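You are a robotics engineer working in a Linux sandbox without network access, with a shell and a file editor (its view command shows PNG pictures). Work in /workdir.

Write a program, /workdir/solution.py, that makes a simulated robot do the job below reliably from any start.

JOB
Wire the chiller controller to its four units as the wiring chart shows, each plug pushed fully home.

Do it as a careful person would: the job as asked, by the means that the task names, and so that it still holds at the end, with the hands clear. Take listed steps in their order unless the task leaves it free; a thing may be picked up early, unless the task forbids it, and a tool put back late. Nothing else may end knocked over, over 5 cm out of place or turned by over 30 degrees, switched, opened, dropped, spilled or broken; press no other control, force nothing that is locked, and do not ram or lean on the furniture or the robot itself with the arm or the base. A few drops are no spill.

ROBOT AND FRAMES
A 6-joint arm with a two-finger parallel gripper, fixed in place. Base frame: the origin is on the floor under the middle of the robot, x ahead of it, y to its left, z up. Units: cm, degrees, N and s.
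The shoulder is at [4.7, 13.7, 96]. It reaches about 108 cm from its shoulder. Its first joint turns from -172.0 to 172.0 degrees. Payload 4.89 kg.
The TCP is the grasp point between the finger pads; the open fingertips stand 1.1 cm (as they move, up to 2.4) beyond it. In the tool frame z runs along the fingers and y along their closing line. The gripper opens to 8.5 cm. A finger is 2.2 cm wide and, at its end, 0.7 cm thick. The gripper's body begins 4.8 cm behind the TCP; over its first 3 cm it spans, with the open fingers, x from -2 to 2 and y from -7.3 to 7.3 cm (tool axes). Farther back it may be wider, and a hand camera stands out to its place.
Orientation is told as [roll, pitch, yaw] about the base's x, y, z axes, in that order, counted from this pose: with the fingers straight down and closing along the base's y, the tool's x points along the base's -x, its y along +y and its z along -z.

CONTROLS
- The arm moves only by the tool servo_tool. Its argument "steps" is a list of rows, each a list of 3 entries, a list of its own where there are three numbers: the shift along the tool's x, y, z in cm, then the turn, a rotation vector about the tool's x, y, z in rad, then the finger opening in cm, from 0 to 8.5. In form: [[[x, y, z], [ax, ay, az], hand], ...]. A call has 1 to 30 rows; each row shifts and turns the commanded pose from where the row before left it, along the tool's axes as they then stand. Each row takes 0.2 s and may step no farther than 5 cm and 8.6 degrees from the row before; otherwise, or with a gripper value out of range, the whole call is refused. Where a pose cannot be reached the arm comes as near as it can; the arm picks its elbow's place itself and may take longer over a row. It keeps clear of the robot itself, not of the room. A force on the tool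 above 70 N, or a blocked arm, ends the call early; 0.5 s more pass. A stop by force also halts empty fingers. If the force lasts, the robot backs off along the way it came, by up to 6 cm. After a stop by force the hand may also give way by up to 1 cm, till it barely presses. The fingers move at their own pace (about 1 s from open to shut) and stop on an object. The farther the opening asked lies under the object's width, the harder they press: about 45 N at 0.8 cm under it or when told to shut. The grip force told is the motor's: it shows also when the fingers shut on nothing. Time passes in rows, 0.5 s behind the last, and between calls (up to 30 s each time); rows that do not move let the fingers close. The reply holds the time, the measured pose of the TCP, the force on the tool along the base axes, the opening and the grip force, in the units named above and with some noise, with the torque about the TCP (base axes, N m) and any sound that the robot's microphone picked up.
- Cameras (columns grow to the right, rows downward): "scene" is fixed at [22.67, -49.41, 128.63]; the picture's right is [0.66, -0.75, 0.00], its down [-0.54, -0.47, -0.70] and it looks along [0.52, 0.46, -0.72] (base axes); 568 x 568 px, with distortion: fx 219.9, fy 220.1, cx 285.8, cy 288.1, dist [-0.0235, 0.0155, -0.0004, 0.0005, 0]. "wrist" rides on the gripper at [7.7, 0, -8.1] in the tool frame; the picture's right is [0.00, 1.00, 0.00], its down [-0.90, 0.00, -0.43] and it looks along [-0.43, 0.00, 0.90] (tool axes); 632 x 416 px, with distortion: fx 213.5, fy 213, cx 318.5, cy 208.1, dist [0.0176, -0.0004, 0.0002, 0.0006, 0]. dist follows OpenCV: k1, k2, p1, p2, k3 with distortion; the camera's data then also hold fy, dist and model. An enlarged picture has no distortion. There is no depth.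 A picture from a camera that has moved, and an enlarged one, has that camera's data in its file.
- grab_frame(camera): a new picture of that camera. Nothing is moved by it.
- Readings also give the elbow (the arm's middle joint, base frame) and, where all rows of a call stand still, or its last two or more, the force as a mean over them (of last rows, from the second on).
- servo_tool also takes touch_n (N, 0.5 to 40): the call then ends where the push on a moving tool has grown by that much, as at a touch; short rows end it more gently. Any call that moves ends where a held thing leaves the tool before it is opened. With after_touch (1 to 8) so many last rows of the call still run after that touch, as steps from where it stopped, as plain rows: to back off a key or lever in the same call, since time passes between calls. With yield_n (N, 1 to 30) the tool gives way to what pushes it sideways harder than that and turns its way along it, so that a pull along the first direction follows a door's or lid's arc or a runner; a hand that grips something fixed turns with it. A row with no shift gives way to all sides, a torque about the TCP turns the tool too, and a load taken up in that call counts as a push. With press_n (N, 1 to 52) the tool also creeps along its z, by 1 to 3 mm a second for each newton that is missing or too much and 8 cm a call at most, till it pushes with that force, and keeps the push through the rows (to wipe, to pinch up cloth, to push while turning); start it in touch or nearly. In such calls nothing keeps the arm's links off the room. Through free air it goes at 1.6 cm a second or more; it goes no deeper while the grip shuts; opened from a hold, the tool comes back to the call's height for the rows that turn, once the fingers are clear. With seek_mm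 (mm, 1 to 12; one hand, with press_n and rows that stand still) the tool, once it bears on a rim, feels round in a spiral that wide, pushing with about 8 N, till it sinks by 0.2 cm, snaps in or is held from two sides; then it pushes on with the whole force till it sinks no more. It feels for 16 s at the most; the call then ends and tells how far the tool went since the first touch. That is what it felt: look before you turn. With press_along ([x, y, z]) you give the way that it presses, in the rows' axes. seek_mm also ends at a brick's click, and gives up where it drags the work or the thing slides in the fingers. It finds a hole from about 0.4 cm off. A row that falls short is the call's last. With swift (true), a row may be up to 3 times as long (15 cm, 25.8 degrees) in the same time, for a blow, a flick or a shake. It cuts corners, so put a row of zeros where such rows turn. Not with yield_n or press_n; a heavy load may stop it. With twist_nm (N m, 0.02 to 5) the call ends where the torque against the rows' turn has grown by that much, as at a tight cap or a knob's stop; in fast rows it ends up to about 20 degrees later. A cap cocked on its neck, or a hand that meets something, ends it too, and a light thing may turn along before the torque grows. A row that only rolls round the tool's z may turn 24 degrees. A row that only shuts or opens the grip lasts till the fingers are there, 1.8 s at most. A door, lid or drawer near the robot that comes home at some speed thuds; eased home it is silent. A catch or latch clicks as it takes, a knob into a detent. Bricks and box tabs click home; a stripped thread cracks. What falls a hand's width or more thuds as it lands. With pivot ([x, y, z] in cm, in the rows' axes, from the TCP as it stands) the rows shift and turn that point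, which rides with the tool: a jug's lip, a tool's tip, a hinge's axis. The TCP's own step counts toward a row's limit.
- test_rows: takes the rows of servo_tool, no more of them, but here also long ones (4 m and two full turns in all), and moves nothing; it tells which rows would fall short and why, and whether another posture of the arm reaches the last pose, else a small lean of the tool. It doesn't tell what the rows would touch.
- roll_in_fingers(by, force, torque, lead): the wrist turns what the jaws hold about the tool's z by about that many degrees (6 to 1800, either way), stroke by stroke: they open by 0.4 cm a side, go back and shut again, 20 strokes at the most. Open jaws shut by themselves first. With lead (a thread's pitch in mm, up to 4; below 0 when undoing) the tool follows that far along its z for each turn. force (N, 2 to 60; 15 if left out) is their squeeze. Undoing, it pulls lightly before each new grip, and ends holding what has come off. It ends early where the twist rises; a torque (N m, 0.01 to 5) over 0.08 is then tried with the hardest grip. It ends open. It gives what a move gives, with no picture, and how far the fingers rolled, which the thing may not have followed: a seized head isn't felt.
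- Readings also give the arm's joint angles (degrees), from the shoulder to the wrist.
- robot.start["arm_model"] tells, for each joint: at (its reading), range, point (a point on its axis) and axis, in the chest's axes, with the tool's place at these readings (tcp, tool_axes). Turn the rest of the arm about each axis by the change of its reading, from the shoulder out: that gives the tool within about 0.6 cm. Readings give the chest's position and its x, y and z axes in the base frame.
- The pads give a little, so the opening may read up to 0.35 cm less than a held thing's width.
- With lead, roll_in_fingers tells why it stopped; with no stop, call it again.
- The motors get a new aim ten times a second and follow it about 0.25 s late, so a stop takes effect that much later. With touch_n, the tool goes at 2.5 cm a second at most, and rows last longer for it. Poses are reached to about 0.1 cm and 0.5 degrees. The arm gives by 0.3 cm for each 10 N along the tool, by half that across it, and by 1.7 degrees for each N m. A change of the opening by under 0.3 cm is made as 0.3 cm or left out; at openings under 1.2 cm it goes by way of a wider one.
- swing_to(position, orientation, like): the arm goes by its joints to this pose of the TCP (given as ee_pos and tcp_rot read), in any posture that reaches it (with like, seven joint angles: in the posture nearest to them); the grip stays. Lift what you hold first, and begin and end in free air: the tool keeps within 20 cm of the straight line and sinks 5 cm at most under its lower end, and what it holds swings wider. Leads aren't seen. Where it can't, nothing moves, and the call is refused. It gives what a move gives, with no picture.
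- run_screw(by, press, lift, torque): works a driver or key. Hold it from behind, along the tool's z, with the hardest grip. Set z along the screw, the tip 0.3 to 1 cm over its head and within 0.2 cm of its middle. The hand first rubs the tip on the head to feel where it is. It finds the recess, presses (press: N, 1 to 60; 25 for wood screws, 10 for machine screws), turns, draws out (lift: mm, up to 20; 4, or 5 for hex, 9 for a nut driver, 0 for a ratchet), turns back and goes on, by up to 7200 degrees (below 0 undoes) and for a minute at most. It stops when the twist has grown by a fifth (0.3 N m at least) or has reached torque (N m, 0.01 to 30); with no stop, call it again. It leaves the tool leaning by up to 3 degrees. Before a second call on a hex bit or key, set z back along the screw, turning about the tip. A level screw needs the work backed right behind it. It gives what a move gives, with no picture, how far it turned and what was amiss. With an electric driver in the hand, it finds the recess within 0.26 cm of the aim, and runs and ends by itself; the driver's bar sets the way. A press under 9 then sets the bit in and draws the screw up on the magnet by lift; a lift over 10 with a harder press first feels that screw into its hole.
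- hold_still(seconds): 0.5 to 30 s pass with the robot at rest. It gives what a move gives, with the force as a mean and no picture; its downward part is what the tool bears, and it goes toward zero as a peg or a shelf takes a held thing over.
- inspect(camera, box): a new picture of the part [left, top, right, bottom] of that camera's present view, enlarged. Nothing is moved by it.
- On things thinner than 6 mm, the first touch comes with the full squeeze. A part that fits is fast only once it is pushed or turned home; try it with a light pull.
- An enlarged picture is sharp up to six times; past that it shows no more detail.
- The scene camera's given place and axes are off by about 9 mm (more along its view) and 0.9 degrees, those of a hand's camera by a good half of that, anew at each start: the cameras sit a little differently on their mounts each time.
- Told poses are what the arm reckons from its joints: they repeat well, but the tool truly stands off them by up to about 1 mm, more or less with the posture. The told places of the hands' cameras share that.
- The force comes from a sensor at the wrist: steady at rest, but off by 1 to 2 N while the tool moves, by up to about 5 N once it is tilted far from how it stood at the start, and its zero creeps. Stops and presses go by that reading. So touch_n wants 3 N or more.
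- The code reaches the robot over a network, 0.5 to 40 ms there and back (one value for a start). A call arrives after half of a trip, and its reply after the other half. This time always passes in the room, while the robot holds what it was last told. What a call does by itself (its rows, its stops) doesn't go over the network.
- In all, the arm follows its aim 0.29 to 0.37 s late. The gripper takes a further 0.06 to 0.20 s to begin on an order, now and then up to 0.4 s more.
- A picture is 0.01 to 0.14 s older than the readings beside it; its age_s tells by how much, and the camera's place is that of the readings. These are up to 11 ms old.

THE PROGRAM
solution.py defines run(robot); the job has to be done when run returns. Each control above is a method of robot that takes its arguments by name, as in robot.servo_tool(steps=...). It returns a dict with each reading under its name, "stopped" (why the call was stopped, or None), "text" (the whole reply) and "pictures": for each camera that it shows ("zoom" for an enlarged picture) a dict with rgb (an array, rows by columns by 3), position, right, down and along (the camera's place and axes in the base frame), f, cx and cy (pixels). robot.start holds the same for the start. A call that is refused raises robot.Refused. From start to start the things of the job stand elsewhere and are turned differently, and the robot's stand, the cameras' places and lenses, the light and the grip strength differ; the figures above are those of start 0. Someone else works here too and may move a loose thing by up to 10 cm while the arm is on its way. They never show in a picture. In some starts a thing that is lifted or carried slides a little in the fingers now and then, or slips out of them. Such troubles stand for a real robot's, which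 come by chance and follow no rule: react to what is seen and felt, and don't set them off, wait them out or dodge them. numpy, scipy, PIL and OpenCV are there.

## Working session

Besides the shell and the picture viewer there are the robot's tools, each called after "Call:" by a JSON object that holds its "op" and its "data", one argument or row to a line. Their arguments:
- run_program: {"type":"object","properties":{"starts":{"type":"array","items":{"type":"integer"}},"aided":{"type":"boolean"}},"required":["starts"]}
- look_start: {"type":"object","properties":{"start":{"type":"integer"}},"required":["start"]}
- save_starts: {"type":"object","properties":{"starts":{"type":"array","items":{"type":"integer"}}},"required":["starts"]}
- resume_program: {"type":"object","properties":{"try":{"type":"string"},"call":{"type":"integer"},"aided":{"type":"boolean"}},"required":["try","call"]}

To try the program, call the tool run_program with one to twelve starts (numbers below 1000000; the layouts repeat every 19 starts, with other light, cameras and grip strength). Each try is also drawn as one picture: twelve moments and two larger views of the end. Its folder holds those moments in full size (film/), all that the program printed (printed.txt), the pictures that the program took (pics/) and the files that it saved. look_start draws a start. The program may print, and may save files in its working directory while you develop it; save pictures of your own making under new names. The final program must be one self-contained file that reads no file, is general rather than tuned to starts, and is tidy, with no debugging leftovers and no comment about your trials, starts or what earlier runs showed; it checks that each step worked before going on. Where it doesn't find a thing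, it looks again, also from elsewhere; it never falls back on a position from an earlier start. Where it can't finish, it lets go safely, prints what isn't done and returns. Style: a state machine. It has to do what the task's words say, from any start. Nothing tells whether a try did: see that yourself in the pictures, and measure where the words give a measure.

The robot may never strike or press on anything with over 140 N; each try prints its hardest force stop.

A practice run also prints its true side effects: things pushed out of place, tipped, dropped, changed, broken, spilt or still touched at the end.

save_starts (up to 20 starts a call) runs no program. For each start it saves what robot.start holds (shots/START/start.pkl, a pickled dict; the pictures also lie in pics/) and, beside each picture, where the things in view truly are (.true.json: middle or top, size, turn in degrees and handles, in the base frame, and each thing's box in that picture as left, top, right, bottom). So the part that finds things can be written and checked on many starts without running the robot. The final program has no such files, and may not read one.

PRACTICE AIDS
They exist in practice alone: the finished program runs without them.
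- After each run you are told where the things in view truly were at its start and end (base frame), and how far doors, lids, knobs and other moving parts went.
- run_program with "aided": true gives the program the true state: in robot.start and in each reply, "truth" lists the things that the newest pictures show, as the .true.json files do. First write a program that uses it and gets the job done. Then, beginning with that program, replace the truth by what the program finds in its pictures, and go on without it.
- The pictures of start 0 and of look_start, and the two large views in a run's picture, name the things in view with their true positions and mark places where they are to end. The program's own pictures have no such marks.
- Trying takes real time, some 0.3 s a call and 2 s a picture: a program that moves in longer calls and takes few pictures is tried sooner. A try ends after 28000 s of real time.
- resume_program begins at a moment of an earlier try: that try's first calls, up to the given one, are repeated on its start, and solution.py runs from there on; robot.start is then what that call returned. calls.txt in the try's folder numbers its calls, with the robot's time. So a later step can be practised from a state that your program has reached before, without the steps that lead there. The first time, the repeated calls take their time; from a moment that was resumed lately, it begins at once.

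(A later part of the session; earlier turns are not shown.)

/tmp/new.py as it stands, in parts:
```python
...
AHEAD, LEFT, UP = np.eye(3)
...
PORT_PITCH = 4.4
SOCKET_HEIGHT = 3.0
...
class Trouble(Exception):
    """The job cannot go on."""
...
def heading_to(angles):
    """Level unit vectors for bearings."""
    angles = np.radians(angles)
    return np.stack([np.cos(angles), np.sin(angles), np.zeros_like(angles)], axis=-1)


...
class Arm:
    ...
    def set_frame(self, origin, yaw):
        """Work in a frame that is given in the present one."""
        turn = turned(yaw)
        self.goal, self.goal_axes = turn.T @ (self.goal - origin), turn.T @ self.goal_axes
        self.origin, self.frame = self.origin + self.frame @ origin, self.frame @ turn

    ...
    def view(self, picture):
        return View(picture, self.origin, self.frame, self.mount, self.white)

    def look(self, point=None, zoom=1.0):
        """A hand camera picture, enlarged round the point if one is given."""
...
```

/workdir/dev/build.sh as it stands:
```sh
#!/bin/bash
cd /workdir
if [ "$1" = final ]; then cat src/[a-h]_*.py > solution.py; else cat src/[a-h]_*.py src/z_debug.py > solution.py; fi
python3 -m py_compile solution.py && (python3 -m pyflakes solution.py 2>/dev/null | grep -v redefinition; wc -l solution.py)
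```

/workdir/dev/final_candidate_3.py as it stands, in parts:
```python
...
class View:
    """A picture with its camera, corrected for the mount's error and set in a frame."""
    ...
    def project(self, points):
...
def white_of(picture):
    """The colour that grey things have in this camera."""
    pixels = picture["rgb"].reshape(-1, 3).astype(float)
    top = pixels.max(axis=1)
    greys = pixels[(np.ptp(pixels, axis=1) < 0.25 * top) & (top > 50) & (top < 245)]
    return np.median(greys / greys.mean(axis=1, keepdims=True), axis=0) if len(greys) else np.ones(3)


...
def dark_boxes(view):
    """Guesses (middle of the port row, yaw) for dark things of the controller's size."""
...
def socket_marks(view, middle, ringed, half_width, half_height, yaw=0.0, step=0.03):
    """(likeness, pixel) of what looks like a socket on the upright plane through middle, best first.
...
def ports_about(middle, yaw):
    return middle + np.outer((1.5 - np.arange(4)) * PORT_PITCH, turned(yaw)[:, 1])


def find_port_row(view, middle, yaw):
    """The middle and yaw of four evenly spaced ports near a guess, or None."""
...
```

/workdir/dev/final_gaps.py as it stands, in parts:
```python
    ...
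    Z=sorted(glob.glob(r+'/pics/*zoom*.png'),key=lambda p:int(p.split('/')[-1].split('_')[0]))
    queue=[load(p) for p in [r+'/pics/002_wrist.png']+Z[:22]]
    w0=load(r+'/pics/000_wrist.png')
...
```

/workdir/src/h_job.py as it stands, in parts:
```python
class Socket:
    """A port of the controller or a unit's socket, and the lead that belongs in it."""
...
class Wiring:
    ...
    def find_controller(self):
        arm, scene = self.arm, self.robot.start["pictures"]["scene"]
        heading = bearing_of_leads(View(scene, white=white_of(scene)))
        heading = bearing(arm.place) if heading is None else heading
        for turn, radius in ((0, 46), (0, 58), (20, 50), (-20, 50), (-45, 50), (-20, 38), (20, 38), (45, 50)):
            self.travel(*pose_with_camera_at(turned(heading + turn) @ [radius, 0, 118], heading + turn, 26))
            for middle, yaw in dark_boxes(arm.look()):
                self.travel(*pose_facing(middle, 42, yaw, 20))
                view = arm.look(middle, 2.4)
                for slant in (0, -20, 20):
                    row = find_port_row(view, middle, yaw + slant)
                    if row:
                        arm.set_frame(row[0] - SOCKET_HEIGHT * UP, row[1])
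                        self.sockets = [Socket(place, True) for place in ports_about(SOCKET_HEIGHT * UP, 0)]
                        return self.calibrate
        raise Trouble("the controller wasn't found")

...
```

```bash
cd /workdir && python3 - <<'EOF'
import cv2,numpy as np
r='runs/037_start9501/pics/'
ims=[cv2.resize(cv2.imread(r+f),(632,416)) for f in ['002_wrist.png','005_zoom.png','007_zoom.png','010_wrist.png','012_zoom.png','014_zoom.png']]
cv2.imwrite('/tmp/a.png',np.vstack([np.hstack(ims[:3]),np.hstack(ims[3:])]))
EOF
cat src/d_equipment.py
```

```text
def bearing_of_leads(view):
    """The direction from the robot in which things of the leads' colours lie."""
    angles = []
    for mask in view.masks.values():
        thin = mask - cv2.morphologyEx(mask, cv2.MORPH_OPEN, disc(9))
        pixels = np.argwhere(thin > 0)[:, ::-1].astype(float)
        if len(pixels):
            points = view.meet(pixels, 2, ROUGH_BENCH_HEIGHT)
            distance = np.hypot(points[:, 0], points[:, 1])
            angles += [[bearing(point) for point in points[(distance > 35) & (distance < REACH)]]]
    medians = [np.median(group) for group in angles if len(group) > 5]
    return float(np.median(medians)) if medians else None


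def dark_boxes(view):
    """Guesses (middle of the port row, yaw) for dark things of the controller's size."""
    step = 0.4
    level = ROUGH_BENCH_HEIGHT + CONTROLLER_SIZE[2] / 2
    grid = plane_grid(np.array([0.0, 0.0, level]), AHEAD, LEFT, REACH, REACH, step)
    grey = view.sample(view.grey[:FINGER_ROW], grid, outside=np.nan)
    guesses = []
    for share in (0.55, 0.7, 0.42):
        dark = cv2.morphologyEx((grey < share * np.nanmedian(grey)).astype(np.uint8), cv2.MORPH_CLOSE, disc(3))
        dark = cv2.morphologyEx(dark, cv2.MORPH_OPEN, disc(5 / step))
        for outline in cv2.findContours(dark, cv2.RETR_EXTERNAL, cv2.CHAIN_APPROX_SIMPLE)[0]:
            (column, row), sides, angle = cv2.minAreaRect(outline)
            middle = grid[int(row), int(column)]
            yaw = angle if sides[0] < sides[1] else angle + 90
            yaw += 180 * (abs(wrapped(yaw - bearing(middle))) > 90)
            fits = 16 < max(sides) * step < 30 and 6 < min(sides) * step < 22 and np.hypot(*middle[:2]) > 40
            port_row = middle + turned(yaw) @ [-CONTROLLER_SIZE[0] / 2, 0, SOCKET_HEIGHT - CONTROLLER_SIZE[2] / 2]
            if fits and all(np.linalg.norm(port_row - other) > 6 for other, _ in guesses):
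                guesses.append((port_row, wrapped(yaw)))
    return guesses


def socket_marks(view, middle, ringed, half_width, half_height, yaw=0.0, step=0.03):
    """(likeness, pixel) of what looks like a socket on the upright plane through middle, best first.

    A port is a bright ring on a dark face, a unit's socket a dark hole in a light one."""
    rim = round(0.55 / step)
    radius = np.hypot(*np.mgrid[-rim:rim + 1, -rim:rim + 1]) * step
    pattern = np.exp(-((radius - 0.37) / 0.06) ** 2) if ringed else 1 / (1 + np.exp((0.33 - radius) / 0.025))
    across = -turned(yaw)[:, 1]
    grid = plane_grid(middle, across, -UP, half_width + 0.55, half_height + 0.55, step)
    face = view.sample(view.grey, grid)
    score = cv2.matchTemplate(face, pattern.astype(np.float32), cv2.TM_CCOEFF_NORMED)
    contrast = cv2.matchTemplate(face, (pattern - pattern.mean()).astype(np.float32), cv2.TM_CCORR)
    peaks = (score == cv2.dilate(score, disc(rim * 2))) & (score > 0.55) & (contrast > 8 * pattern.var() * pattern.size)
    marks = []
    for row, column in np.argwhere(peaks[1:-1, 1:-1]) + 1:
        down, right = ((a - c) / (2 * (a - 2 * b + c) - 1e-9)
                       for a, b, c in (score[row - 1:row + 2, column], score[row, column - 1:column + 2]))
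        point = grid[row + rim, column + rim] + step * (right * across - down * UP)
        if view.shows(point, 6):
            marks.append((float(score[row, column]), view.project(point)))
    return sorted(marks, key=lambda mark: -mark[0])


def ports_about(middle, yaw):
    return middle + np.outer((1.5 - np.arange(4)) * PORT_PITCH, turned(yaw)[:, 1])


def find_port_row(view, middle, yaw):
    """The middle and yaw of four evenly spaced ports near a guess, or None."""
    marks = socket_marks(view, middle, True, 15.0, 7.0, yaw, step=0.05)[:14]
    best = None
    for four in itertools.combinations(sorted(marks, key=lambda mark: -mark[1][0]), 4):
        pixels = np.array([pixel for _, pixel in four])
        gaps = np.diff(pixels, axis=0)
        length = np.linalg.norm(gaps.mean(axis=0))
        wanted = PORT_PITCH * view.focal[0] / np.linalg.norm(middle - view.eye)
        if np.abs(gaps - gaps.mean(axis=0)).max() > 0.15 * length or not 0.7 < length / wanted < 1.3:
            continue
        fit = least_squares(lambda x: (view.project(ports_about(x[:3], x[3])) - pixels).ravel(), [*middle, yaw])
        likeness = sum(score for score, _ in four)
        if np.abs(fit.fun).max() < 1.5 and (best is None or likeness > best[0]):
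            best = likeness, fit.x[:3], fit.x[3]
    return best and best[1:]


def adjust(arm, sightings, sockets):
    """Fit the camera's mount and the sockets (ports first) to sightings (picture, socket, pixel)."""
    def misses(x):
        points = x[6:].reshape(-1, 3)
        seen = [View(picture, arm.origin, arm.frame, x[:6]).project(points[index]) - pixel
                for picture, index, pixel in sightings]
        steps = np.diff(points[:4], axis=0)
        return np.concatenate([np.ravel(seen) / 0.5, x[:3] / 0.6, x[3:6] / 0.015,
                               (steps - steps.mean(axis=0)).ravel() / 0.01, steps[:, 2] / 0.005,
                               (np.linalg.norm(steps, axis=1) - PORT_PITCH) / 0.004,
                               (points[4:, 2] - points[0, 2]) / 0.05])

    fit = least_squares(misses, np.concatenate([arm.mount, np.ravel(sockets)]), loss="soft_l1", f_scale=2.0)
    typical_miss = 0.5 * np.median(np.abs(fit.fun[:2 * len(sightings)]))
    return fit.x[:6], fit.x[6:].reshape(-1, 3), typical_miss
```

View /tmp/a.png

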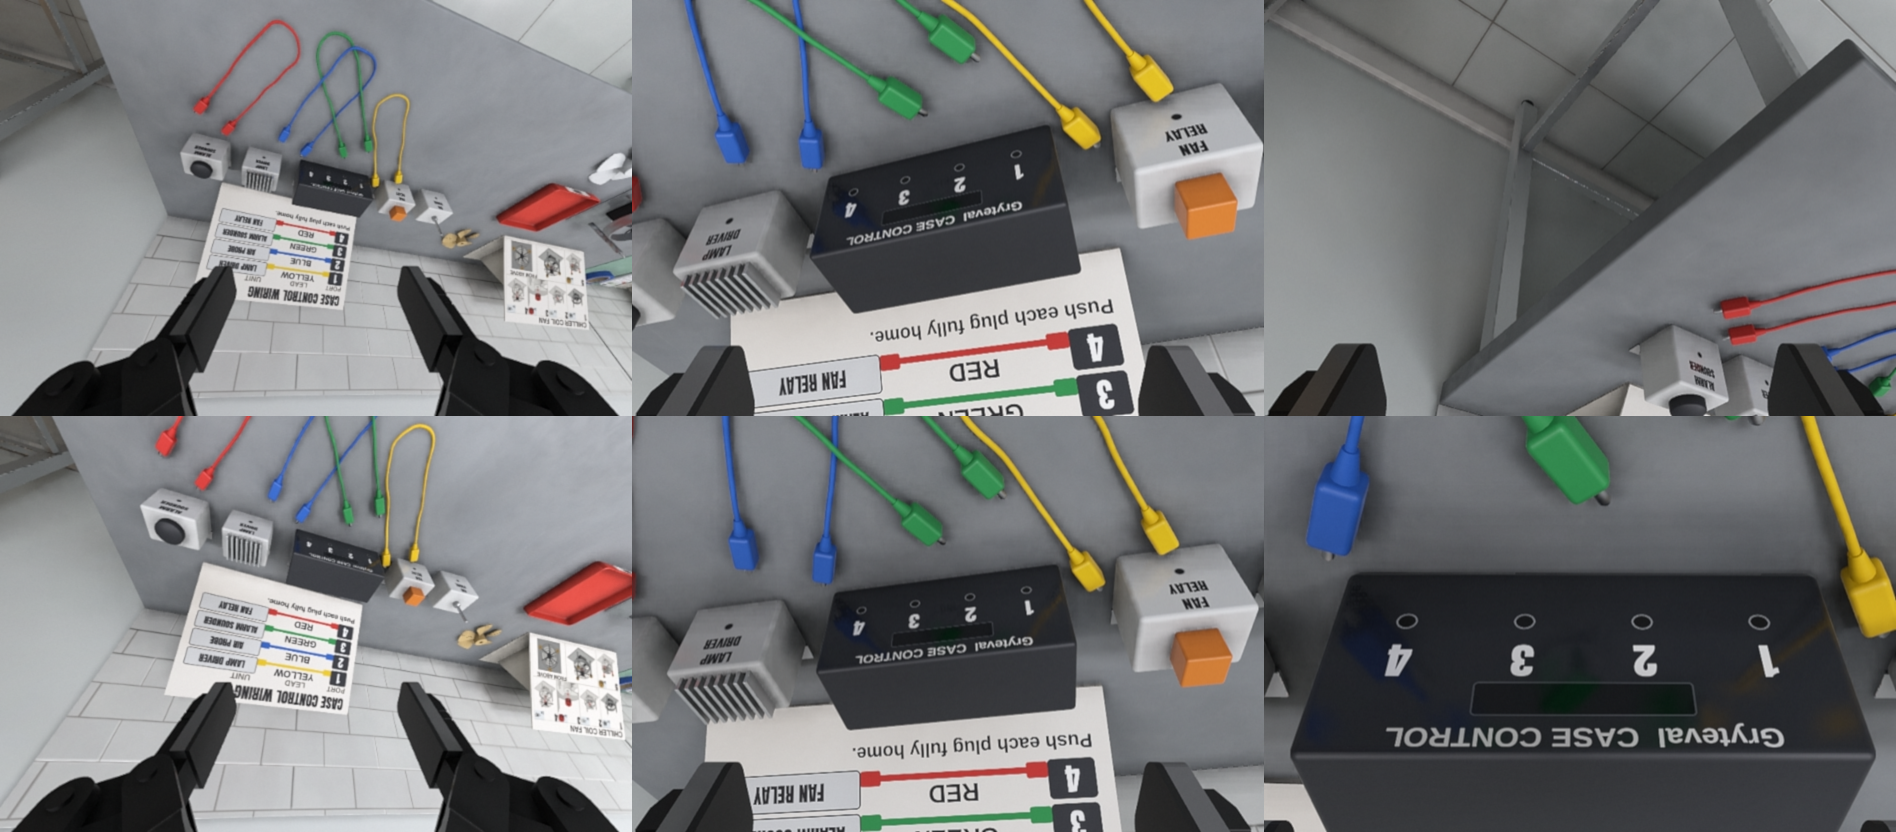

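```bash
cd /workdir && cat > dev/portrow.py <<'EOF'
import os; os.environ['OMP_NUM_THREADS']=os.environ['OPENBLAS_NUM_THREADS']='1'
import sys,glob,json,importlib.util,numpy as np,cv2,itertools
from scipy.optimize import least_squares
spec=importlib.util.spec_from_file_location('S',os.environ.get('SOL','/workdir/dev/final_candidate_3.py')); S=importlib.util.module_from_spec(spec); spec.loader.exec_module(S)
def load(p):
    j=json.load(open(p[:-3]+'json')); j={k:np.array(v) if isinstance(v,list) else v for k,v in j.items()}; j['rgb']=cv2.imread(p)[...,::-1]; return j
def first(r):
    Z=sorted(glob.glob(r+'/pics/*zoom*.png'),key=lambda p:int(p.split('/')[-1].split('_')[0]))
    white=S.white_of(load(r+'/pics/000_wrist.png'))
    g=S.dark_boxes(S.View(load(r+'/pics/002_wrist.png'),white=white))
    return S.View(load(Z[0]),white=white),g
if __name__=='__main__':
  for r in sorted(glob.glob('runs/'+sys.argv[1])):
    v,g=first(r); m,yaw=g[0]
    rows=[S.find_port_row(v,m,yaw+s) for s in (0,-20,20)]
    row=next((x for x in rows if x),None)
    txt=''
    for s in (0,-20,20):
        marks=S.socket_marks(v,m,True,15.0,7.0,yaw+s,step=0.05)
        if row:
            P=v.project(S.ports_about(*row)); sc=[max([x[0] for x in marks if np.linalg.norm(x[1]-p)<3],default=0) for p in P]
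            txt+=f' | n{len(marks)} min {min(sc):.2f}'
        else: txt+='\n    '+' '.join(f'{a:.2f}@{p.round(1)}' for a,p in marks[:14])
    print(r[5:],len(g),'yaw %.0f'%yaw,[int(bool(x)) for x in rows],row and ((row[0]-m).round(1),round(row[1])),txt)
EOF
python3 dev/portrow.py '037_*'; python3 dev/portrow.py '032_*'; python3 dev/portrow.py '02[45]_*'
```

```text
037_start9500 1 yaw -45 [1, 0, 0] (array([ 0.1, -0.2, -1.1]), -45)  | n4 min 0.86 | n5 min 0.00 | n4 min 0.00
037_start9501 2 yaw -62 [0, 0, 0] None 
    0.69@[221.  191.2] 0.65@[272.8 179.2] 0.64@[384.1 205. ]
    
    0.73@[264.6 230.3] 0.72@[226.5 238.4] 0.67@[384.1 205.1] 0.66@[383.7 153.4] 0.62@[326.9 166.7] 0.61@[272.8 179.2] 0.61@[274.5 228.3] 0.60@[317.3 219.2]
037_start9502 2 yaw -44 [1, 0, 0] (array([-2. ,  2. , -0.8]), -45)  | n8 min 0.66 | n4 min 0.00 | n4 min 0.00
037_start9503 1 yaw -45 [1, 0, 0] (array([-2. ,  2.2, -1. ]), -45)  | n9 min 0.71 | n4 min 0.00 | n4 min 0.00
037_start9504 1 yaw -45 [1, 0, 1] (array([ 1.4,  0.6, -1.3]), -45)  | n5 min 0.82 | n4 min 0.00 | n5 min 0.59
037_start9505 1 yaw -45 [1, 0, 0] (array([ 1.3,  0.9, -1. ]), -45)  | n4 min 0.85 | n5 min 0.00 | n4 min 0.00
037_start9506 1 yaw -45 [1, 0, 0] (array([ 1.1,  1. , -0.5]), -45)  | n4 min 0.85 | n5 min 0.00 | n4 min 0.00
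037_start9507 1 yaw -45 [1, 0, 0] (array([ 0.6,  1.4, -1. ]), -44)  | n4 min 0.76 | n4 min 0.00 | n4 min 0.00
037_start9508 2 yaw -45 [1, 0, 0] (array([-2.8,  2. , -0.9]), -45)  | n9 min 0.73 | n5 min 0.00 | n5 min 0.00
037_start9509 1 yaw -45 [1, 0, 1] (array([ 1.5, -0.3, -1.6]), -44)  | n4 min 0.79 | n4 min 0.00 | n4 min 0.57
032_start7600 1 yaw -45 [1, 0, 0] (array([ 0.1, -0.2, -1. ]), -45)  | n4 min 0.84 | n4 min 0.00 | n4 min 0.00
032_start7601 1 yaw -45 [1, 1, 0] (array([ 0.2, -0.7, -1. ]), -45)  | n4 min 0.84 | n5 min 0.56 | n4 min 0.00
032_start7602 2 yaw -45 [1, 0, 0] (array([-2.3,  1.4, -1.2]), -45)  | n9 min 0.77 | n5 min 0.00 | n5 min 0.00
032_start7603 1 yaw -45 [1, 0, 0] (array([-2.8,  2.1, -0.9]), -45)  | n9 min 0.69 | n6 min 0.00 | n4 min 0.00
032_start7604 2 yaw -59 [0, 0, 1] (array([-1.2,  2.6, -1.3]), -45)  | n6 min 0.00 | n0 min 0.00 | n9 min 0.61
032_start7605 2 yaw -45 [1, 0, 0] (array([-1.9,  2.3, -0.4]), -45)  | n9 min 0.75 | n5 min 0.00 | n5 min 0.00
032_start7606 1 yaw -45 [1, 0, 0] (array([-2.9,  2.5, -0.4]), -45)  | n9 min 0.66 | n5 min 0.00 | n5 min 0.00
032_start7607 2 yaw -44 [1, 0, 0] (array([-1.8,  1.4, -0.8]), -45)  | n9 min 0.79 | n5 min 0.00 | n4 min 0.00
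032_start7608 2 yaw -44 [1, 0, 0] (array([ 1.5,  0.2, -1.3]), -45)  | n4 min 0.81 | n5 min 0.00 | n3 min 0.00
032_start7609 1 yaw -62 [0, 0, 1] (array([-1.5,  2.8, -0.8]), -45)  | n4 min 0.00 | n0 min 0.00 | n9 min 0.62
024_start5000 1 yaw -67 [0, 0, 1] (array([-1.6,  3.3, -0.5]), -45)  | n4 min 0.00 | n0 min 0.00 | n9 min 0.64
024_start5001 1 yaw -45 [1, 0, 1] (array([ 1.8,  0.5, -1.1]), -45)  | n4 min 0.81 | n4 min 0.00 | n4 min 0.58
024_start5002 1 yaw -45 [1, 0, 0] (array([-0.2,  0.7, -1.1]), -45)  | n4 min 0.84 | n4 min 0.00 | n5 min 0.00
024_start5003 1 yaw -46 [1, 0, 0] (array([ 0.1, -0.9, -1. ]), -46)  | n4 min 0.84 | n4 min 0.00 | n4 min 0.00
024_start5004 1 yaw -45 [1, 1, 0] (array([ 0.2, -1.1, -1.2]), -45)  | n4 min 0.76 | n5 min 0.57 | n4 min 0.00
024_start5005 1 yaw -45 [1, 1, 0] (array([-0.2, -0.8, -0.9]), -45)  | n4 min 0.79 | n5 min 0.57 | n5 min 0.00
024_start5006 2 yaw -45 [1, 0, 0] (array([-1.1,  1.6, -1.6]), -46)  | n7 min 0.79 | n3 min 0.00 | n4 min 0.00
024_start5007 1 yaw -45 [1, 1, 0] (array([-0. , -1. , -0.9]), -45)  | n4 min 0.83 | n5 min 0.57 | n5 min 0.00
024_start5008 1 yaw -45 [1, 0, 0] (array([-0.6, -0.4, -0.6]), -45)  | n4 min 0.89 | n5 min 0.00 | n5 min 0.00
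024_start5009 2 yaw -45 [1, 0, 0] (array([ 0.4,  0.2, -0.7]), -46)  | n4 min 0.85 | n5 min 0.00 | n4 min 0.00
025_start5010 1 yaw -45 [1, 0, 0] (array([-0.5, -0.4, -0.5]), -45)  | n5 min 0.84 | n4 min 0.00 | n5 min 0.00
025_start5011 1 yaw -45 [1, 1, 1] (array([ 0.9, -1.6, -1.8]), -45)  | n4 min 0.74 | n4 min 0.56 | n4 min 0.57
025_start5012 2 yaw -62 [0, 0, 1] (array([-0.7,  2. , -1.5]), -45)  | n4 min 0.00 | n0 min 0.00 | n7 min 0.68
025_start5013 1 yaw -61 [1, 0, 1] (array([-0. ,  1.5, -1.7]), -46)  | n5 min 0.59 | n0 min 0.00 | n6 min 0.73
025_start5014 1 yaw -45 [1, 0, 0] (array([-0.1, -0.4, -1.1]), -45)  | n5 min 0.86 | n4 min 0.00 | n5 min 0.00
025_start5015 1 yaw -45 [1, 0, 0] (array([ 0.5, -0.7, -1.2]), -45)  | n4 min 0.85 | n4 min 0.00 | n4 min 0.00
025_start5016 1 yaw -45 [1, 0, 0] (array([-0.9,  1.4, -1.2]), -45)  | n4 min 0.72 | n3 min 0.00 | n3 min 0.00
025_start5017 2 yaw -45 [1, 0, 0] (array([ 1.4, -1. , -1.8]), -45)  | n4 min 0.80 | n4 min 0.00 | n3 min 0.00
025_start5018 1 yaw -45 [1, 0, 0] (array([ 0.4,  0.6, -0.4]), -45)  | n4 min 0.85 | n5 min 0.00 | n4 min 0.00
025_start731942 1 yaw -45 [1, 0, 0] (array([-0.2,  2.2, -0. ]), -45)  | n6 min 0.85 | n6 min 0.00 | n5 min 0.00
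```

```bash
cd /workdir && cp -r src /tmp/src_candidate3 && python3 - <<'EOF'
p='src/d_equipment.py'; s=open(p).read()
i=s.index('def find_port_row'); j=s.index('def adjust')
s=s[:i]+'''def port_rows(view, middle, yaw):
    """(likeness, middle, yaw) of each four evenly spaced ports on about the upright plane through middle."""
    marks = socket_marks(view, middle, True, 15.0, 7.0, yaw, step=0.05)[:14]
    for four in itertools.combinations(sorted(marks, key=lambda mark: -mark[1][0]), 4):
        pixels = np.array([pixel for _, pixel in four])
        gaps = np.diff(pixels, axis=0)
        length = np.linalg.norm(gaps.mean(axis=0))
        wanted = PORT_PITCH * view.focal[0] / np.linalg.norm(middle - view.eye)
        if np.abs(gaps - gaps.mean(axis=0)).max() > 0.15 * length or not 0.7 < length / wanted < 1.3:
            continue
        fit = least_squares(lambda x: (view.project(ports_about(x[:3], x[3])) - pixels).ravel(), [*middle, yaw])
        if np.abs(fit.fun).max() < 1.5:
            yield sum(score for score, _ in four), fit.x[:3], fit.x[3]


def find_port_row(view, middle, yaw):
    """The middle and yaw of the controller's ports near a guess, or None."""
    rows = [row for slant, depth in itertools.product(range(-30, 31, 10), (-6, -3, 0, 3))
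            for row in port_rows(view, middle + depth * heading_to(yaw), yaw + slant)]
    return max(rows, key=lambda row: row[0])[1:] if rows else None


'''+s[j:]
open(p,'w').write(s)
p='src/h_job.py'; s=open(p).read()
old=s[s.index("                view = arm.look(middle, 2.4)\n                for slant"):s.index('        raise Trouble("the controller wasn')]
new='''                row = find_port_row(arm.look(middle, 2.4), middle, yaw)
                if row:
                    arm.set_frame(row[0] - SOCKET_HEIGHT * UP, row[1])
                    self.sockets = [Socket(place, True) for place in ports_about(SOCKET_HEIGHT * UP, 0)]
                    return self.calibrate
'''
s=s.replace(old,new); open(p,'w').write(s)
EOF
cat src/[a-h]_*.py > /tmp/new.py
cat > dev/portrow2.py <<'EOF'
import os; os.environ['SOL']='/tmp/new.py'
import sys,time; sys.path.insert(0,'dev')
from portrow import *
spec=importlib.util.spec_from_file_location('O','/workdir/dev/final_candidate_3.py'); O=importlib.util.module_from_spec(spec); spec.loader.exec_module(O)
res=[]
for r in sorted(glob.glob('runs/0[123]*')):
    try: v,g=first(r); m,yaw=g[0]
    except Exception as e: continue
    t=time.time()
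    rows=[row for sl,d in itertools.product(range(-30,31,10),(-6,-3,0,3)) for row in S.port_rows(v,m+d*S.heading_to(yaw),yaw+sl)]
    t=time.time()-t
    old=next((x for x in (O.find_port_row(v,m,yaw+s) for s in (0,-20,20)) if x),None)
    if not rows: print(r,'NONE',old); continue
    b=max(rows,key=lambda x:x[0]); wrong=[x for x in rows if np.linalg.norm(x[1]-b[1])>1.2]
    d=np.linalg.norm(old[0]-b[1]) if old else np.nan
    res.append((b[0]/4,len(rows),len(wrong),d,b[1][2],b[2],t))
    if wrong or not d<.5 or b[0]/4<.78: print(r,np.round(res[-1],2),[round(x[0]/4,2) for x in wrong])
res=np.array(res); np.set_printoptions(precision=2,suppress=True); print(len(res),'likeness,planes,wrong,shift,z,yaw,secs'); print(np.nanmin(res,0)); print(np.nanmedian(res,0)); print(np.nanmax(res,0))
v=S.View(load('runs/037_start9501/pics/007_zoom.png')); m,yaw=first('runs/037_start9501')[1][1]; print('off the bench:',S.find_port_row(v,m,yaw))
EOF
python3 dev/portrow2.py
```

```text
runs/010_start2 [  0.75   7.     0.     0.    76.66 -44.89   0.53] []
runs/012_start2 [ 7.400e-01  7.000e+00  0.000e+00  1.000e-02  7.668e+01 -4.496e+01
  5.600e-01] []
runs/016_start2 [ 7.500e-01  7.000e+00  0.000e+00  1.000e-02  7.667e+01 -4.487e+01
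  5.700e-01] []
runs/017_start16 [  0.77   8.     0.     0.    77.68 -45.16   0.57] []
runs/017_start17 [  0.78   8.     0.     0.    76.66 -44.93   0.57] []
runs/018_start102 [  0.75   7.     0.     0.    76.57 -45.33   0.43] []
runs/019_start111 [  0.76   7.     0.     0.    76.67 -45.08   0.57] []
runs/020_start124 NONE None
runs/020_start125 [  0.78   6.     0.     0.    76.1  -44.69   0.49] []
runs/022_start138 [  0.77   7.     0.     0.    77.05 -44.08   0.44] []
runs/022_start140 [ 7.700e-01  8.000e+00  0.000e+00  2.000e-02  7.737e+01 -4.456e+01
  5.900e-01] []
runs/025_start5012 [  0.76   7.     0.     0.    76.5  -45.06   0.54] []
runs/025_start5013 [ 7.600e-01  7.000e+00  0.000e+00  1.000e-02  7.632e+01 -4.575e+01
  5.000e-01] []
runs/025_start5016 [ 7.400e-01  9.000e+00  0.000e+00  2.000e-02  7.685e+01 -4.466e+01
  5.600e-01] []
runs/027_start152 [  0.76   7.     0.     0.    76.75 -44.86   0.54] []
runs/030_start182 [  0.76   9.     0.     0.    77.61 -45.09   0.44] []
runs/033_start5012 [ 7.700e-01  7.000e+00  0.000e+00  2.000e-02  7.651e+01 -4.511e+01
  5.500e-01] []
runs/034_start182 [  0.77  10.     0.     0.    77.64 -45.1    0.46] []
runs/035_start226 [  0.78   8.     0.     0.    76.66 -45.01   0.52] []
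runs/037_start9501 [  0.81   7.     0.      nan  78.03 -44.97   0.58] []
runs/037_start9502 [ 7.700e-01  6.000e+00  0.000e+00  1.000e-02  7.720e+01 -4.479e+01
  5.700e-01] []
runs/037_start9507 [  0.78   9.     0.     0.    77.03 -44.3    0.45] []
158 likeness,planes,wrong,shift,z,yaw,secs
[  0.74   5.     0.     0.    75.73 -46.07   0.41]
[  0.85   7.     0.     0.    77.01 -44.92   0.55]
[  0.9   11.     0.     0.04  78.07 -43.82   0.62]
off the bench: None
```

```bash
cd /workdir && head -10 runs/020_start124/calls.txt; python3 - <<'EOF'
import cv2,numpy as np,glob,sys,os
os.environ['SOL']='/tmp/new.py'; sys.path.insert(0,'dev')
from portrow import *
r='runs/020_start124'
print(first(r)[1])
F=sorted(glob.glob(r+'/pics/*.png'))[2:5]; print(F)
cv2.imwrite('/tmp/a.png',np.hstack([cv2.resize(cv2.imread(f),(632,416)) for f in F]))
EOF
```

```text
1 2.8 s servo_tool
2 2.8 s grab_frame
3 4.5 s servo_tool
4 4.5 s grab_frame
5 6.8 s servo_tool
6 6.8 s grab_frame
7 10.2 s servo_tool
8 10.2 s grab_frame
9 12.7 s servo_tool
10 12.7 s grab_frame
[(array([ 69.57157288, -36.37157288,  78.        ]), -45.0), (array([104.00207954,  20.92896519,  78.        ]), -1.8476104736328125)]
['runs/020_start124/pics/002_wrist.png', 'runs/020_start124/pics/004_wrist.png', 'runs/020_start124/pics/007_wrist.png']
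```

View /tmp/a.png

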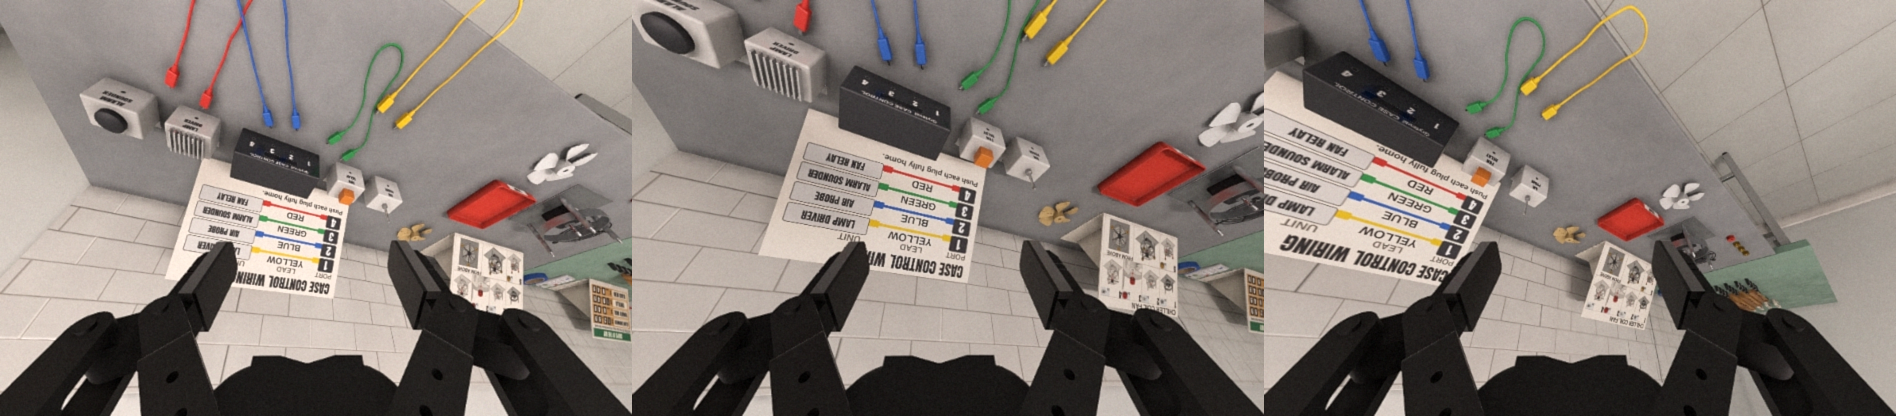

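```bash
cd /workdir && sed "s#queue=\[load(p) for p in \[r+'/pics/002_wrist.png'\]+Z\[:22\]\]#queue=[load(p) for p in [r+'/pics/010_wrist.png']+Z[2:24]]#" dev/final_gaps.py > /tmp/fg.py && python3 /tmp/fg.py '037_start9501'; dev/build.sh final && cp solution.py dev/final_candidate_4.py && md5sum solution.py && awk 'length>120' solution.py | wc -l; diff dev/final_candidate_3.py solution.py; sed -i 's/final_candidate_3/final_candidate_4/' dev/final_gaps.py; python3 -c "print([s%19 for s in range(12360,12380)])"; ls runs | grep -c start123[0-9][0-9]
```

```text
037_start9501 mm over flush: -0.0 -0.0 -0.0 -0.1 +0.1 +0.0 +0.2 -0.2
1645 solution.py
a569a348cdf465a6efeb4d010c3ea377  solution.py
0
410,411c410,411
< def find_port_row(view, middle, yaw):
<     """The middle and yaw of four evenly spaced ports near a guess, or None."""
---
> def port_rows(view, middle, yaw):
>     """(likeness, middle, yaw) of each four evenly spaced ports on about the upright plane through middle."""
413d412
<     best = None
422,425c421,429
<         likeness = sum(score for score, _ in four)
<         if np.abs(fit.fun).max() < 1.5 and (best is None or likeness > best[0]):
<             best = likeness, fit.x[:3], fit.x[3]
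<     return best and best[1:]
---
>         if np.abs(fit.fun).max() < 1.5:
>             yield sum(score for score, _ in four), fit.x[:3], fit.x[3]
> 
> 
> def find_port_row(view, middle, yaw):
>     """The middle and yaw of the controller's ports near a guess, or None."""
>     rows = [row for slant, depth in itertools.product(range(-30, 31, 10), (-6, -3, 0, 3))
>             for row in port_rows(view, middle + depth * heading_to(yaw), yaw + slant)]
>     return max(rows, key=lambda row: row[0])[1:] if rows else None
1068,1074c1072,1076
<                 view = arm.look(middle, 2.4)
<                 for slant in (0, -20, 20):
<                     row = find_port_row(view, middle, yaw + slant)
<                     if row:
<                         arm.set_frame(row[0] - SOCKET_HEIGHT * UP, row[1])
<                         self.sockets = [Socket(place, True) for place in ports_about(SOCKET_HEIGHT * UP, 0)]
<                         return self.calibrate
---
>                 row = find_port_row(arm.look(middle, 2.4), middle, yaw)
>                 if row:
>                     arm.set_frame(row[0] - SOCKET_HEIGHT * UP, row[1])
>                     self.sockets = [Socket(place, True) for place in ports_about(SOCKET_HEIGHT * UP, 0)]
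>                     return self.calibrate
[10, 11, 12, 13, 14, 15, 16, 17, 18, 0, 1, 2, 3, 4, 5, 6, 7, 8, 9, 10]
0
```

Call:
{"op": "run_program", "data": {
  "starts": [12360,12361,12362,12363,12364,12365,12366,12367,12368,12369]
}}

```text
start 12360: the program ran to its end; ended at 1024 s after 443 calls; force stops 0; side effects: none; picture: runs/038_start12360/film.png
truly, at the start (base frame, cm): red lead middle [45.0, -34.0, 74.3]; red plug middle [53.8, -43.7, 74.8], turned -150.0 degrees; red plug middle [48.6, -46.6, 74.8], turned -152.0 degrees; blue lead middle [50.7, -27.7, 74.4]; blue plug middle [64.1, -29.1, 74.8], turned -109.0 degrees; blue plug middle [61.4, -34.4, 74.8], turned -106.0 degrees; yellow lead middle [63.3, 1.8, 74.3]; yellow plug middle [72.5, -7.4, 74.8], turned -148.0 degrees; yellow plug middle [67.4, -10.6, 74.8], turned -148.0 degrees; green lead middle [66.0, -12.9, 74.3]; green plug middle [77.0, -20.8, 74.8], turned -163.0 degrees; green plug middle [71.3, -22.5, 74.8], turned -163.0 degrees
truly, at the end (base frame, cm): red lead middle [63.3, -21.3, 75.2]; red plug middle [79.9, -20.5, 77.0], turned -135.0 degrees; red plug middle [62.5, -37.9, 77.0], turned -136.0 degrees; blue lead middle [71.0, -14.4, 75.4]; blue plug middle [88.4, -12.0, 77.0], turned -135.0 degrees; blue plug middle [68.7, -31.6, 77.0], turned -135.0 degrees; yellow lead middle [55.4, -30.2, 76.2]; yellow plug middle [54.4, -45.9, 77.0], turned 87.0 degrees; yellow plug middle [71.8, -28.6, 77.0], turned -135.0 degrees; green lead middle [49.3, -37.7, 77.0]; green plug middle [65.6, -34.8, 77.0], turned -135.0 degrees; wiring chart middle [86.1, -46.5, 87.3], turned -134.0 degrees; cracked impeller middle [122.8, -6.8, 75.4], turned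 -135.0 degrees; scrap tray middle [112.5, 15.5, 75.5], turned -135.0 degrees

start 12361: the program ran to its end; ended at 1011 s after 440 calls; force stops 0; side effects: none; picture: runs/038_start12361/film.png
truly, at the start (base frame, cm): red lead middle [41.2, -31.4, 74.3]; red plug middle [52.5, -38.0, 74.8], turned -134.0 degrees; red plug middle [48.3, -42.4, 74.8], turned -134.0 degrees; blue lead middle [56.5, -11.2, 74.3]; blue plug middle [63.8, -22.1, 74.8], turned -160.0 degrees; blue plug middle [58.2, -24.2, 74.8], turned -160.0 degrees; yellow lead middle [68.6, 3.6, 74.3]; yellow plug middle [80.7, -1.4, 74.8], turned -126.0 degrees; yellow plug middle [77.2, -6.3, 74.8], turned -126.0 degrees; green lead middle [66.1, -6.4, 74.3]; green plug middle [74.9, -16.1, 74.8], turned -151.0 degrees; green plug middle [69.7, -19.0, 74.8], turned -151.0 degrees
truly, at the end (base frame, cm): red lead middle [64.0, -14.5, 75.7]; red plug middle [62.5, -30.8, 77.0], turned -135.0 degrees; red plug middle [79.9, -13.4, 77.0], turned 37.0 degrees; blue lead middle [70.9, -7.4, 75.5]; blue plug middle [88.4, -4.9, 77.0], turned -135.0 degrees; blue plug middle [68.7, -24.6, 77.0], turned -135.0 degrees; yellow lead middle [55.2, -22.2, 75.5]; yellow plug middle [71.8, -21.5, 77.0], turned -135.0 degrees; yellow plug middle [54.4, -38.9, 77.0], turned -135.0 degrees; green lead middle [48.7, -30.5, 76.3]; green plug middle [65.6, -27.7, 77.0], turned 45.0 degrees; green plug middle [45.9, -47.4, 77.0], turned 44.0 degrees; wiring chart middle [93.1, -38.7, 87.3], turned -134.0 degrees; cracked impeller middle [122.8, 0.3, 75.4], turned -135.0 degrees; scrap tray middle [112.5, 22.6, 75.5], turned -135.0 degrees

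start 12362: the program ran to its end; ended at 1346 s after 545 calls; force stops 0; side effects: none; picture: runs/038_start12362/film.png
truly, at the start (base frame, cm): red lead middle [34.8, -34.9, 74.3]; red plug middle [47.9, -34.0, 74.8], turned -99.0 degrees; red plug middle [46.9, -39.9, 74.8], turned -99.0 degrees; blue lead middle [55.9, -16.1, 74.3]; blue plug middle [64.0, -26.4, 74.8], turned -155.0 degrees; blue plug middle [58.5, -28.9, 74.8], turned -155.0 degrees; yellow lead middle [72.7, 4.0, 74.3]; yellow plug middle [81.6, -5.7, 74.8], turned -151.0 degrees; yellow plug middle [76.3, -8.6, 74.8], turned -151.0 degrees; green lead middle [68.6, -11.5, 74.3]; green plug middle [78.1, -20.5, 74.8], turned -147.0 degrees; green plug middle [73.0, -23.8, 74.8], turned -147.0 degrees
truly, at the end (base frame, cm): red lead middle [66.8, -17.8, 75.1]; red plug middle [66.0, -34.3, 77.0], turned -136.0 degrees; blue lead middle [74.6, -10.8, 75.7]; blue plug middle [72.3, -28.1, 77.0], turned 44.0 degrees; blue plug middle [91.9, -8.5, 77.0], turned 46.0 degrees; yellow lead middle [58.8, -25.6, 76.9]; yellow plug middle [75.3, -25.0, 77.0], turned 75.0 degrees; yellow plug middle [57.9, -42.4, 77.0], turned -135.0 degrees; green lead middle [51.8, -34.2, 75.8]; green plug middle [49.5, -50.9, 77.0], turned -125.0 degrees; green plug middle [69.1, -31.3, 77.0], turned -134.0 degrees; wiring chart middle [90.1, -45.5, 87.3], turned -142.0 degrees

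start 12363: the program ran to its end; ended at 1264 s after 539 calls; force stops 0; side effects: none; picture: runs/038_start12363/film.png
truly, at the start (base frame, cm): red lead middle [53.5, -32.6, 74.3]; red plug middle [62.3, -42.3, 74.8], turned -151.0 degrees; red plug middle [57.0, -45.2, 74.8], turned -151.0 degrees; blue lead middle [61.1, -21.5, 74.3]; blue plug middle [73.6, -25.3, 74.8], turned -121.0 degrees; blue plug middle [70.6, -30.5, 74.8], turned -121.0 degrees; yellow lead middle [77.0, -1.4, 74.4]; yellow plug middle [88.0, -7.0, 74.8], turned -128.0 degrees; yellow plug middle [85.8, -12.0, 74.8], turned -132.0 degrees; green lead middle [73.0, -3.4, 74.4]; green plug middle [80.2, -14.6, 74.8], turned -168.0 degrees; green plug middle [74.1, -16.0, 74.8], turned -152.0 degrees
truly, at the end (base frame, cm): red lead middle [75.2, -19.7, 76.0]; red plug middle [73.1, -34.3, 77.0], turned 62.0 degrees; red plug middle [90.5, -17.0, 77.0], turned -134.0 degrees; blue lead middle [81.7, -10.9, 75.4]; blue plug middle [99.0, -8.5, 77.0], turned -135.0 degrees; blue plug middle [79.3, -28.1, 77.0], turned -136.0 degrees; yellow lead middle [65.8, -26.6, 76.0]; yellow plug middle [65.0, -42.4, 77.0], turned 78.0 degrees; yellow plug middle [82.4, -25.0, 77.0], turned -135.0 degrees; green lead middle [61.8, -39.8, 76.4]; green plug middle [56.5, -50.9, 77.0], turned -100.0 degrees; green plug middle [76.1, -31.3, 77.0], turned -133.0 degrees; wiring chart middle [97.0, -44.6, 87.3], turned -128.0 degrees

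start 12364: the program ran to its end; ended at 1005 s after 441 calls; force stops 0; side effects: none; picture: runs/038_start12364/film.png
truly, at the start (base frame, cm): red lead middle [39.4, -39.5, 74.3]; red plug middle [46.5, -50.5, 74.8], turned -161.0 degrees; red plug middle [40.8, -52.5, 74.8], turned -161.0 degrees; blue lead middle [56.5, -26.3, 74.3]; blue plug middle [62.6, -37.8, 74.8], turned -165.0 degrees; blue plug middle [56.8, -39.4, 74.8], turned -165.0 degrees; yellow lead middle [65.9, -18.9, 74.6]; yellow plug middle [78.2, -19.6, 74.8], turned -106.0 degrees; yellow plug middle [78.1, -25.1, 74.8], turned -114.0 degrees; green lead middle [64.4, -22.1, 74.6]; green plug middle [74.2, -30.7, 74.8], turned -150.0 degrees; green plug middle [69.1, -34.2, 74.8], turned -139.0 degrees
truly, at the end (base frame, cm): red lead middle [64.1, -28.5, 76.1]; red plug middle [62.5, -44.9, 77.0], turned -136.0 degrees; red plug middle [79.9, -27.6, 77.0], turned 15.0 degrees; blue lead middle [71.0, -21.5, 75.4]; blue plug middle [88.4, -19.1, 77.0], turned -135.0 degrees; blue plug middle [68.7, -38.7, 76.9], turned -136.0 degrees; yellow lead middle [55.3, -36.4, 75.2]; yellow plug middle [71.8, -35.6, 77.0], turned -134.0 degrees; green lead middle [48.4, -44.1, 75.5]; green plug middle [65.6, -41.8, 77.0], turned -134.0 degrees; cracked impeller middle [122.8, -13.8, 75.4], turned -135.0 degrees; wiring chart middle [82.2, -60.4, 87.3], turned -130.0 degrees; scrap tray middle [112.5, 8.4, 75.5], turned -135.0 degrees

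start 12365: the program ran to its end; ended at 1376 s after 525 calls; force stops 0; side effects: none; picture: runs/038_start12365/film.png
truly, at the start (base frame, cm): red lead middle [38.3, -43.3, 74.3]; red plug middle [45.4, -54.3, 74.8], turned -161.0 degrees; red plug middle [39.7, -56.3, 74.8], turned -161.0 degrees; blue lead middle [44.0, -35.2, 74.4]; blue plug middle [55.1, -41.7, 74.9], turned -135.0 degrees; blue plug middle [51.2, -46.3, 74.8], turned -134.0 degrees; yellow lead middle [71.9, -5.2, 74.3]; yellow plug middle [79.5, -15.8, 74.8], turned -157.0 degrees; yellow plug middle [74.0, -18.1, 74.8], turned -157.0 degrees; green lead middle [52.4, -32.3, 74.5]; green plug middle [65.3, -35.4, 74.8], turned -116.0 degrees; green plug middle [62.2, -40.5, 74.8], turned -118.0 degrees
truly, at the end (base frame, cm): red lead middle [60.4, -32.0, 76.2]; red plug middle [59.0, -48.5, 77.0], turned -135.0 degrees; red plug middle [76.3, -31.1, 77.0], turned 37.0 degrees; blue lead middle [67.6, -25.0, 75.3]; blue plug middle [84.8, -22.6, 77.0], turned -135.0 degrees; blue plug middle [65.2, -42.3, 77.0], turned -135.0 degrees; yellow lead middle [51.5, -40.2, 76.2]; yellow plug middle [50.9, -56.5, 77.0], turned 174.0 degrees; yellow plug middle [68.3, -39.2, 77.0], turned -151.0 degrees; green lead middle [44.8, -47.8, 75.8]; green plug middle [42.4, -65.0, 77.1], turned 45.0 degrees; green plug middle [62.0, -45.4, 77.0], turned 46.0 degrees; wiring chart middle [81.6, -59.5, 87.3], turned -132.0 degrees

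start 12366: the program ran to its end; ended at 1040 s after 439 calls; force stops 0; side effects: none; picture: runs/038_start12366/film.png
truly, at the start (base frame, cm): red lead middle [36.5, -42.3, 74.3]; red plug middle [49.6, -43.5, 74.8], turned -109.0 degrees; red plug middle [47.7, -49.2, 74.8], turned -109.0 degrees; blue lead middle [51.0, -21.7, 74.3]; blue plug middle [64.1, -21.7, 74.8], turned -103.0 degrees; blue plug middle [62.7, -27.6, 74.8], turned -103.0 degrees; yellow lead middle [77.7, 4.1, 74.3]; yellow plug middle [84.6, -7.1, 74.8], turned -162.0 degrees; yellow plug middle [78.9, -9.0, 74.8], turned -162.0 degrees; green lead middle [70.6, -5.0, 74.3]; green plug middle [77.0, -16.4, 74.8], turned -164.0 degrees; green plug middle [71.3, -18.1, 74.8], turned -164.0 degrees
truly, at the end (base frame, cm): red lead middle [67.6, -17.8, 76.1]; red plug middle [66.0, -34.3, 77.0], turned -136.0 degrees; red plug middle [83.4, -17.0, 77.0], turned 36.0 degrees; blue lead middle [75.2, -11.0, 76.3]; blue plug middle [72.3, -28.1, 77.0], turned -136.0 degrees; blue plug middle [91.9, -8.4, 77.0], turned 113.0 degrees; yellow lead middle [58.7, -25.8, 75.3]; yellow plug middle [75.3, -25.0, 77.0], turned -135.0 degrees; green lead middle [52.0, -33.5, 75.4]; green plug middle [69.1, -31.2, 77.0], turned -135.0 degrees; wiring chart middle [94.3, -41.4, 87.3], turned -131.0 degrees; cracked impeller middle [126.3, -3.2, 75.4], turned -135.0 degrees; scrap tray middle [116.0, 19.0, 75.5], turned -135.0 degrees

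start 12367: the program ran to its end; ended at 1030 s after 445 calls; force stops 0; side effects: none; picture: runs/038_start12367/film.png
truly, at the start (base frame, cm): red lead middle [35.3, -36.7, 74.3]; red plug middle [42.4, -47.7, 74.8], turned -161.0 degrees; red plug middle [36.7, -49.7, 74.8], turned -161.0 degrees; blue lead middle [42.1, -24.3, 74.3]; blue plug middle [54.7, -27.8, 74.8], turned -119.0 degrees; blue plug middle [51.8, -33.1, 74.8], turned -119.0 degrees; yellow lead middle [60.8, -1.7, 74.3]; yellow plug middle [72.7, -7.0, 74.8], turned -127.0 degrees; yellow plug middle [69.0, -11.8, 74.8], turned -127.0 degrees; green lead middle [60.1, -18.4, 74.3]; green plug middle [73.0, -19.9, 74.8], turned -110.0 degrees; green plug middle [71.0, -25.5, 74.8], turned -110.0 degrees; wiring chart middle [75.9, -60.0, 87.3], turned -130.0 degrees
truly, at the end (base frame, cm): red lead middle [62.0, -24.9, 76.4]; red plug middle [59.0, -41.4, 77.0], turned -136.0 degrees; red plug middle [76.3, -24.0, 77.0], turned -10.0 degrees; blue lead middle [66.8, -18.7, 77.1]; blue plug middle [84.8, -15.5, 77.0], turned -135.0 degrees; blue plug middle [65.2, -35.2, 77.0], turned -135.0 degrees; yellow lead middle [52.0, -33.6, 76.1]; yellow plug middle [50.9, -49.5, 77.0], turned 137.0 degrees; yellow plug middle [68.3, -32.1, 77.0], turned -135.0 degrees; green lead middle [46.8, -42.5, 76.2]; green plug middle [62.0, -38.3, 77.0], turned 45.0 degrees; cracked impeller middle [119.2, -10.3, 75.4], turned -135.0 degrees; scrap tray middle [109.0, 12.0, 75.5], turned -135.0 degrees

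start 12368: the program ran to its end; ended at 1084 s after 483 calls; force stops 0; side effects: none; picture: runs/038_start12368/film.png
truly, at the start (base frame, cm): red lead middle [43.0, -39.3, 74.3]; red plug middle [56.1, -39.2, 74.8], turned -103.0 degrees; red plug middle [54.8, -45.0, 74.8], turned -103.0 degrees; blue lead middle [64.6, -13.8, 74.3]; blue plug middle [72.5, -24.2, 74.8], turned -156.0 degrees; blue plug middle [67.0, -26.6, 74.8], turned -156.0 degrees; yellow lead middle [81.7, -3.3, 74.3]; yellow plug middle [93.3, -11.0, 74.8], turned -129.0 degrees; yellow plug middle [87.6, -14.0, 74.8], turned -131.0 degrees; green lead middle [74.1, -7.7, 74.3]; green plug middle [83.2, -16.9, 74.8], turned -144.0 degrees; green plug middle [78.4, -20.2, 74.8], turned -150.0 degrees
truly, at the end (base frame, cm): red lead middle [73.9, -17.6, 75.5]; red plug middle [90.5, -17.0, 77.0], turned -134.0 degrees; red plug middle [73.1, -34.3, 77.0], turned -135.0 degrees; blue lead middle [82.4, -11.1, 76.2]; blue plug middle [79.3, -28.1, 77.0], turned -135.0 degrees; blue plug middle [99.0, -8.5, 77.0], turned 36.0 degrees; yellow lead middle [66.2, -28.0, 76.0]; yellow plug middle [65.0, -42.4, 77.0], turned 148.0 degrees; yellow plug middle [82.4, -25.0, 77.0], turned -135.0 degrees; green lead middle [59.6, -33.0, 76.8]; green plug middle [76.2, -31.2, 77.0], turned -135.0 degrees; green plug middle [56.5, -50.9, 77.0], turned -135.0 degrees; wiring chart middle [95.4, -47.3, 87.3], turned -131.0 degrees

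start 12369: the program ran to its end; ended at 1147 s after 469 calls; force stops 0; side effects: none; picture: runs/038_start12369/film.png
truly, at the start (base frame, cm): red lead middle [27.8, -38.6, 74.3]; red plug middle [40.5, -42.1, 74.8], turned -119.0 degrees; red plug middle [37.6, -47.4, 74.8], turned -119.0 degrees; blue lead middle [41.8, -26.9, 74.3]; blue plug middle [54.0, -31.5, 74.8], turned -124.0 degrees; blue plug middle [50.7, -36.5, 74.8], turned -124.0 degrees; yellow lead middle [65.1, -4.3, 74.3]; yellow plug middle [73.7, -14.1, 74.8], turned -152.0 degrees; yellow plug middle [68.4, -17.0, 74.8], turned -152.0 degrees; green lead middle [54.2, -14.8, 74.3]; green plug middle [63.9, -23.6, 74.8], turned -145.0 degrees; green plug middle [58.9, -27.0, 74.8], turned -145.0 degrees
truly, at the end (base frame, cm): red lead middle [56.2, -21.3, 75.1]; red plug middle [72.8, -20.5, 77.0], turned -135.0 degrees; red plug middle [55.4, -37.9, 77.0], turned -135.0 degrees; blue lead middle [64.0, -14.4, 75.5]; blue plug middle [81.3, -12.0, 77.0], turned -135.0 degrees; blue plug middle [61.6, -31.6, 77.0], turned -136.0 degrees; yellow lead middle [49.7, -30.8, 76.7]; yellow plug middle [64.7, -28.5, 77.0], turned -135.0 degrees; yellow plug middle [47.4, -45.9, 77.0], turned 45.0 degrees; green lead middle [41.4, -37.9, 76.0]; green plug middle [38.9, -54.4, 77.0], turned 79.0 degrees; green plug middle [58.5, -34.8, 77.0], turned -134.0 degrees; wiring chart middle [78.3, -48.7, 87.3], turned -132.0 degrees; cracked impeller middle [115.7, -6.8, 75.4], turned -135.0 degrees; scrap tray middle [105.4, 15.5, 75.5], turned -135.0 degrees
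```

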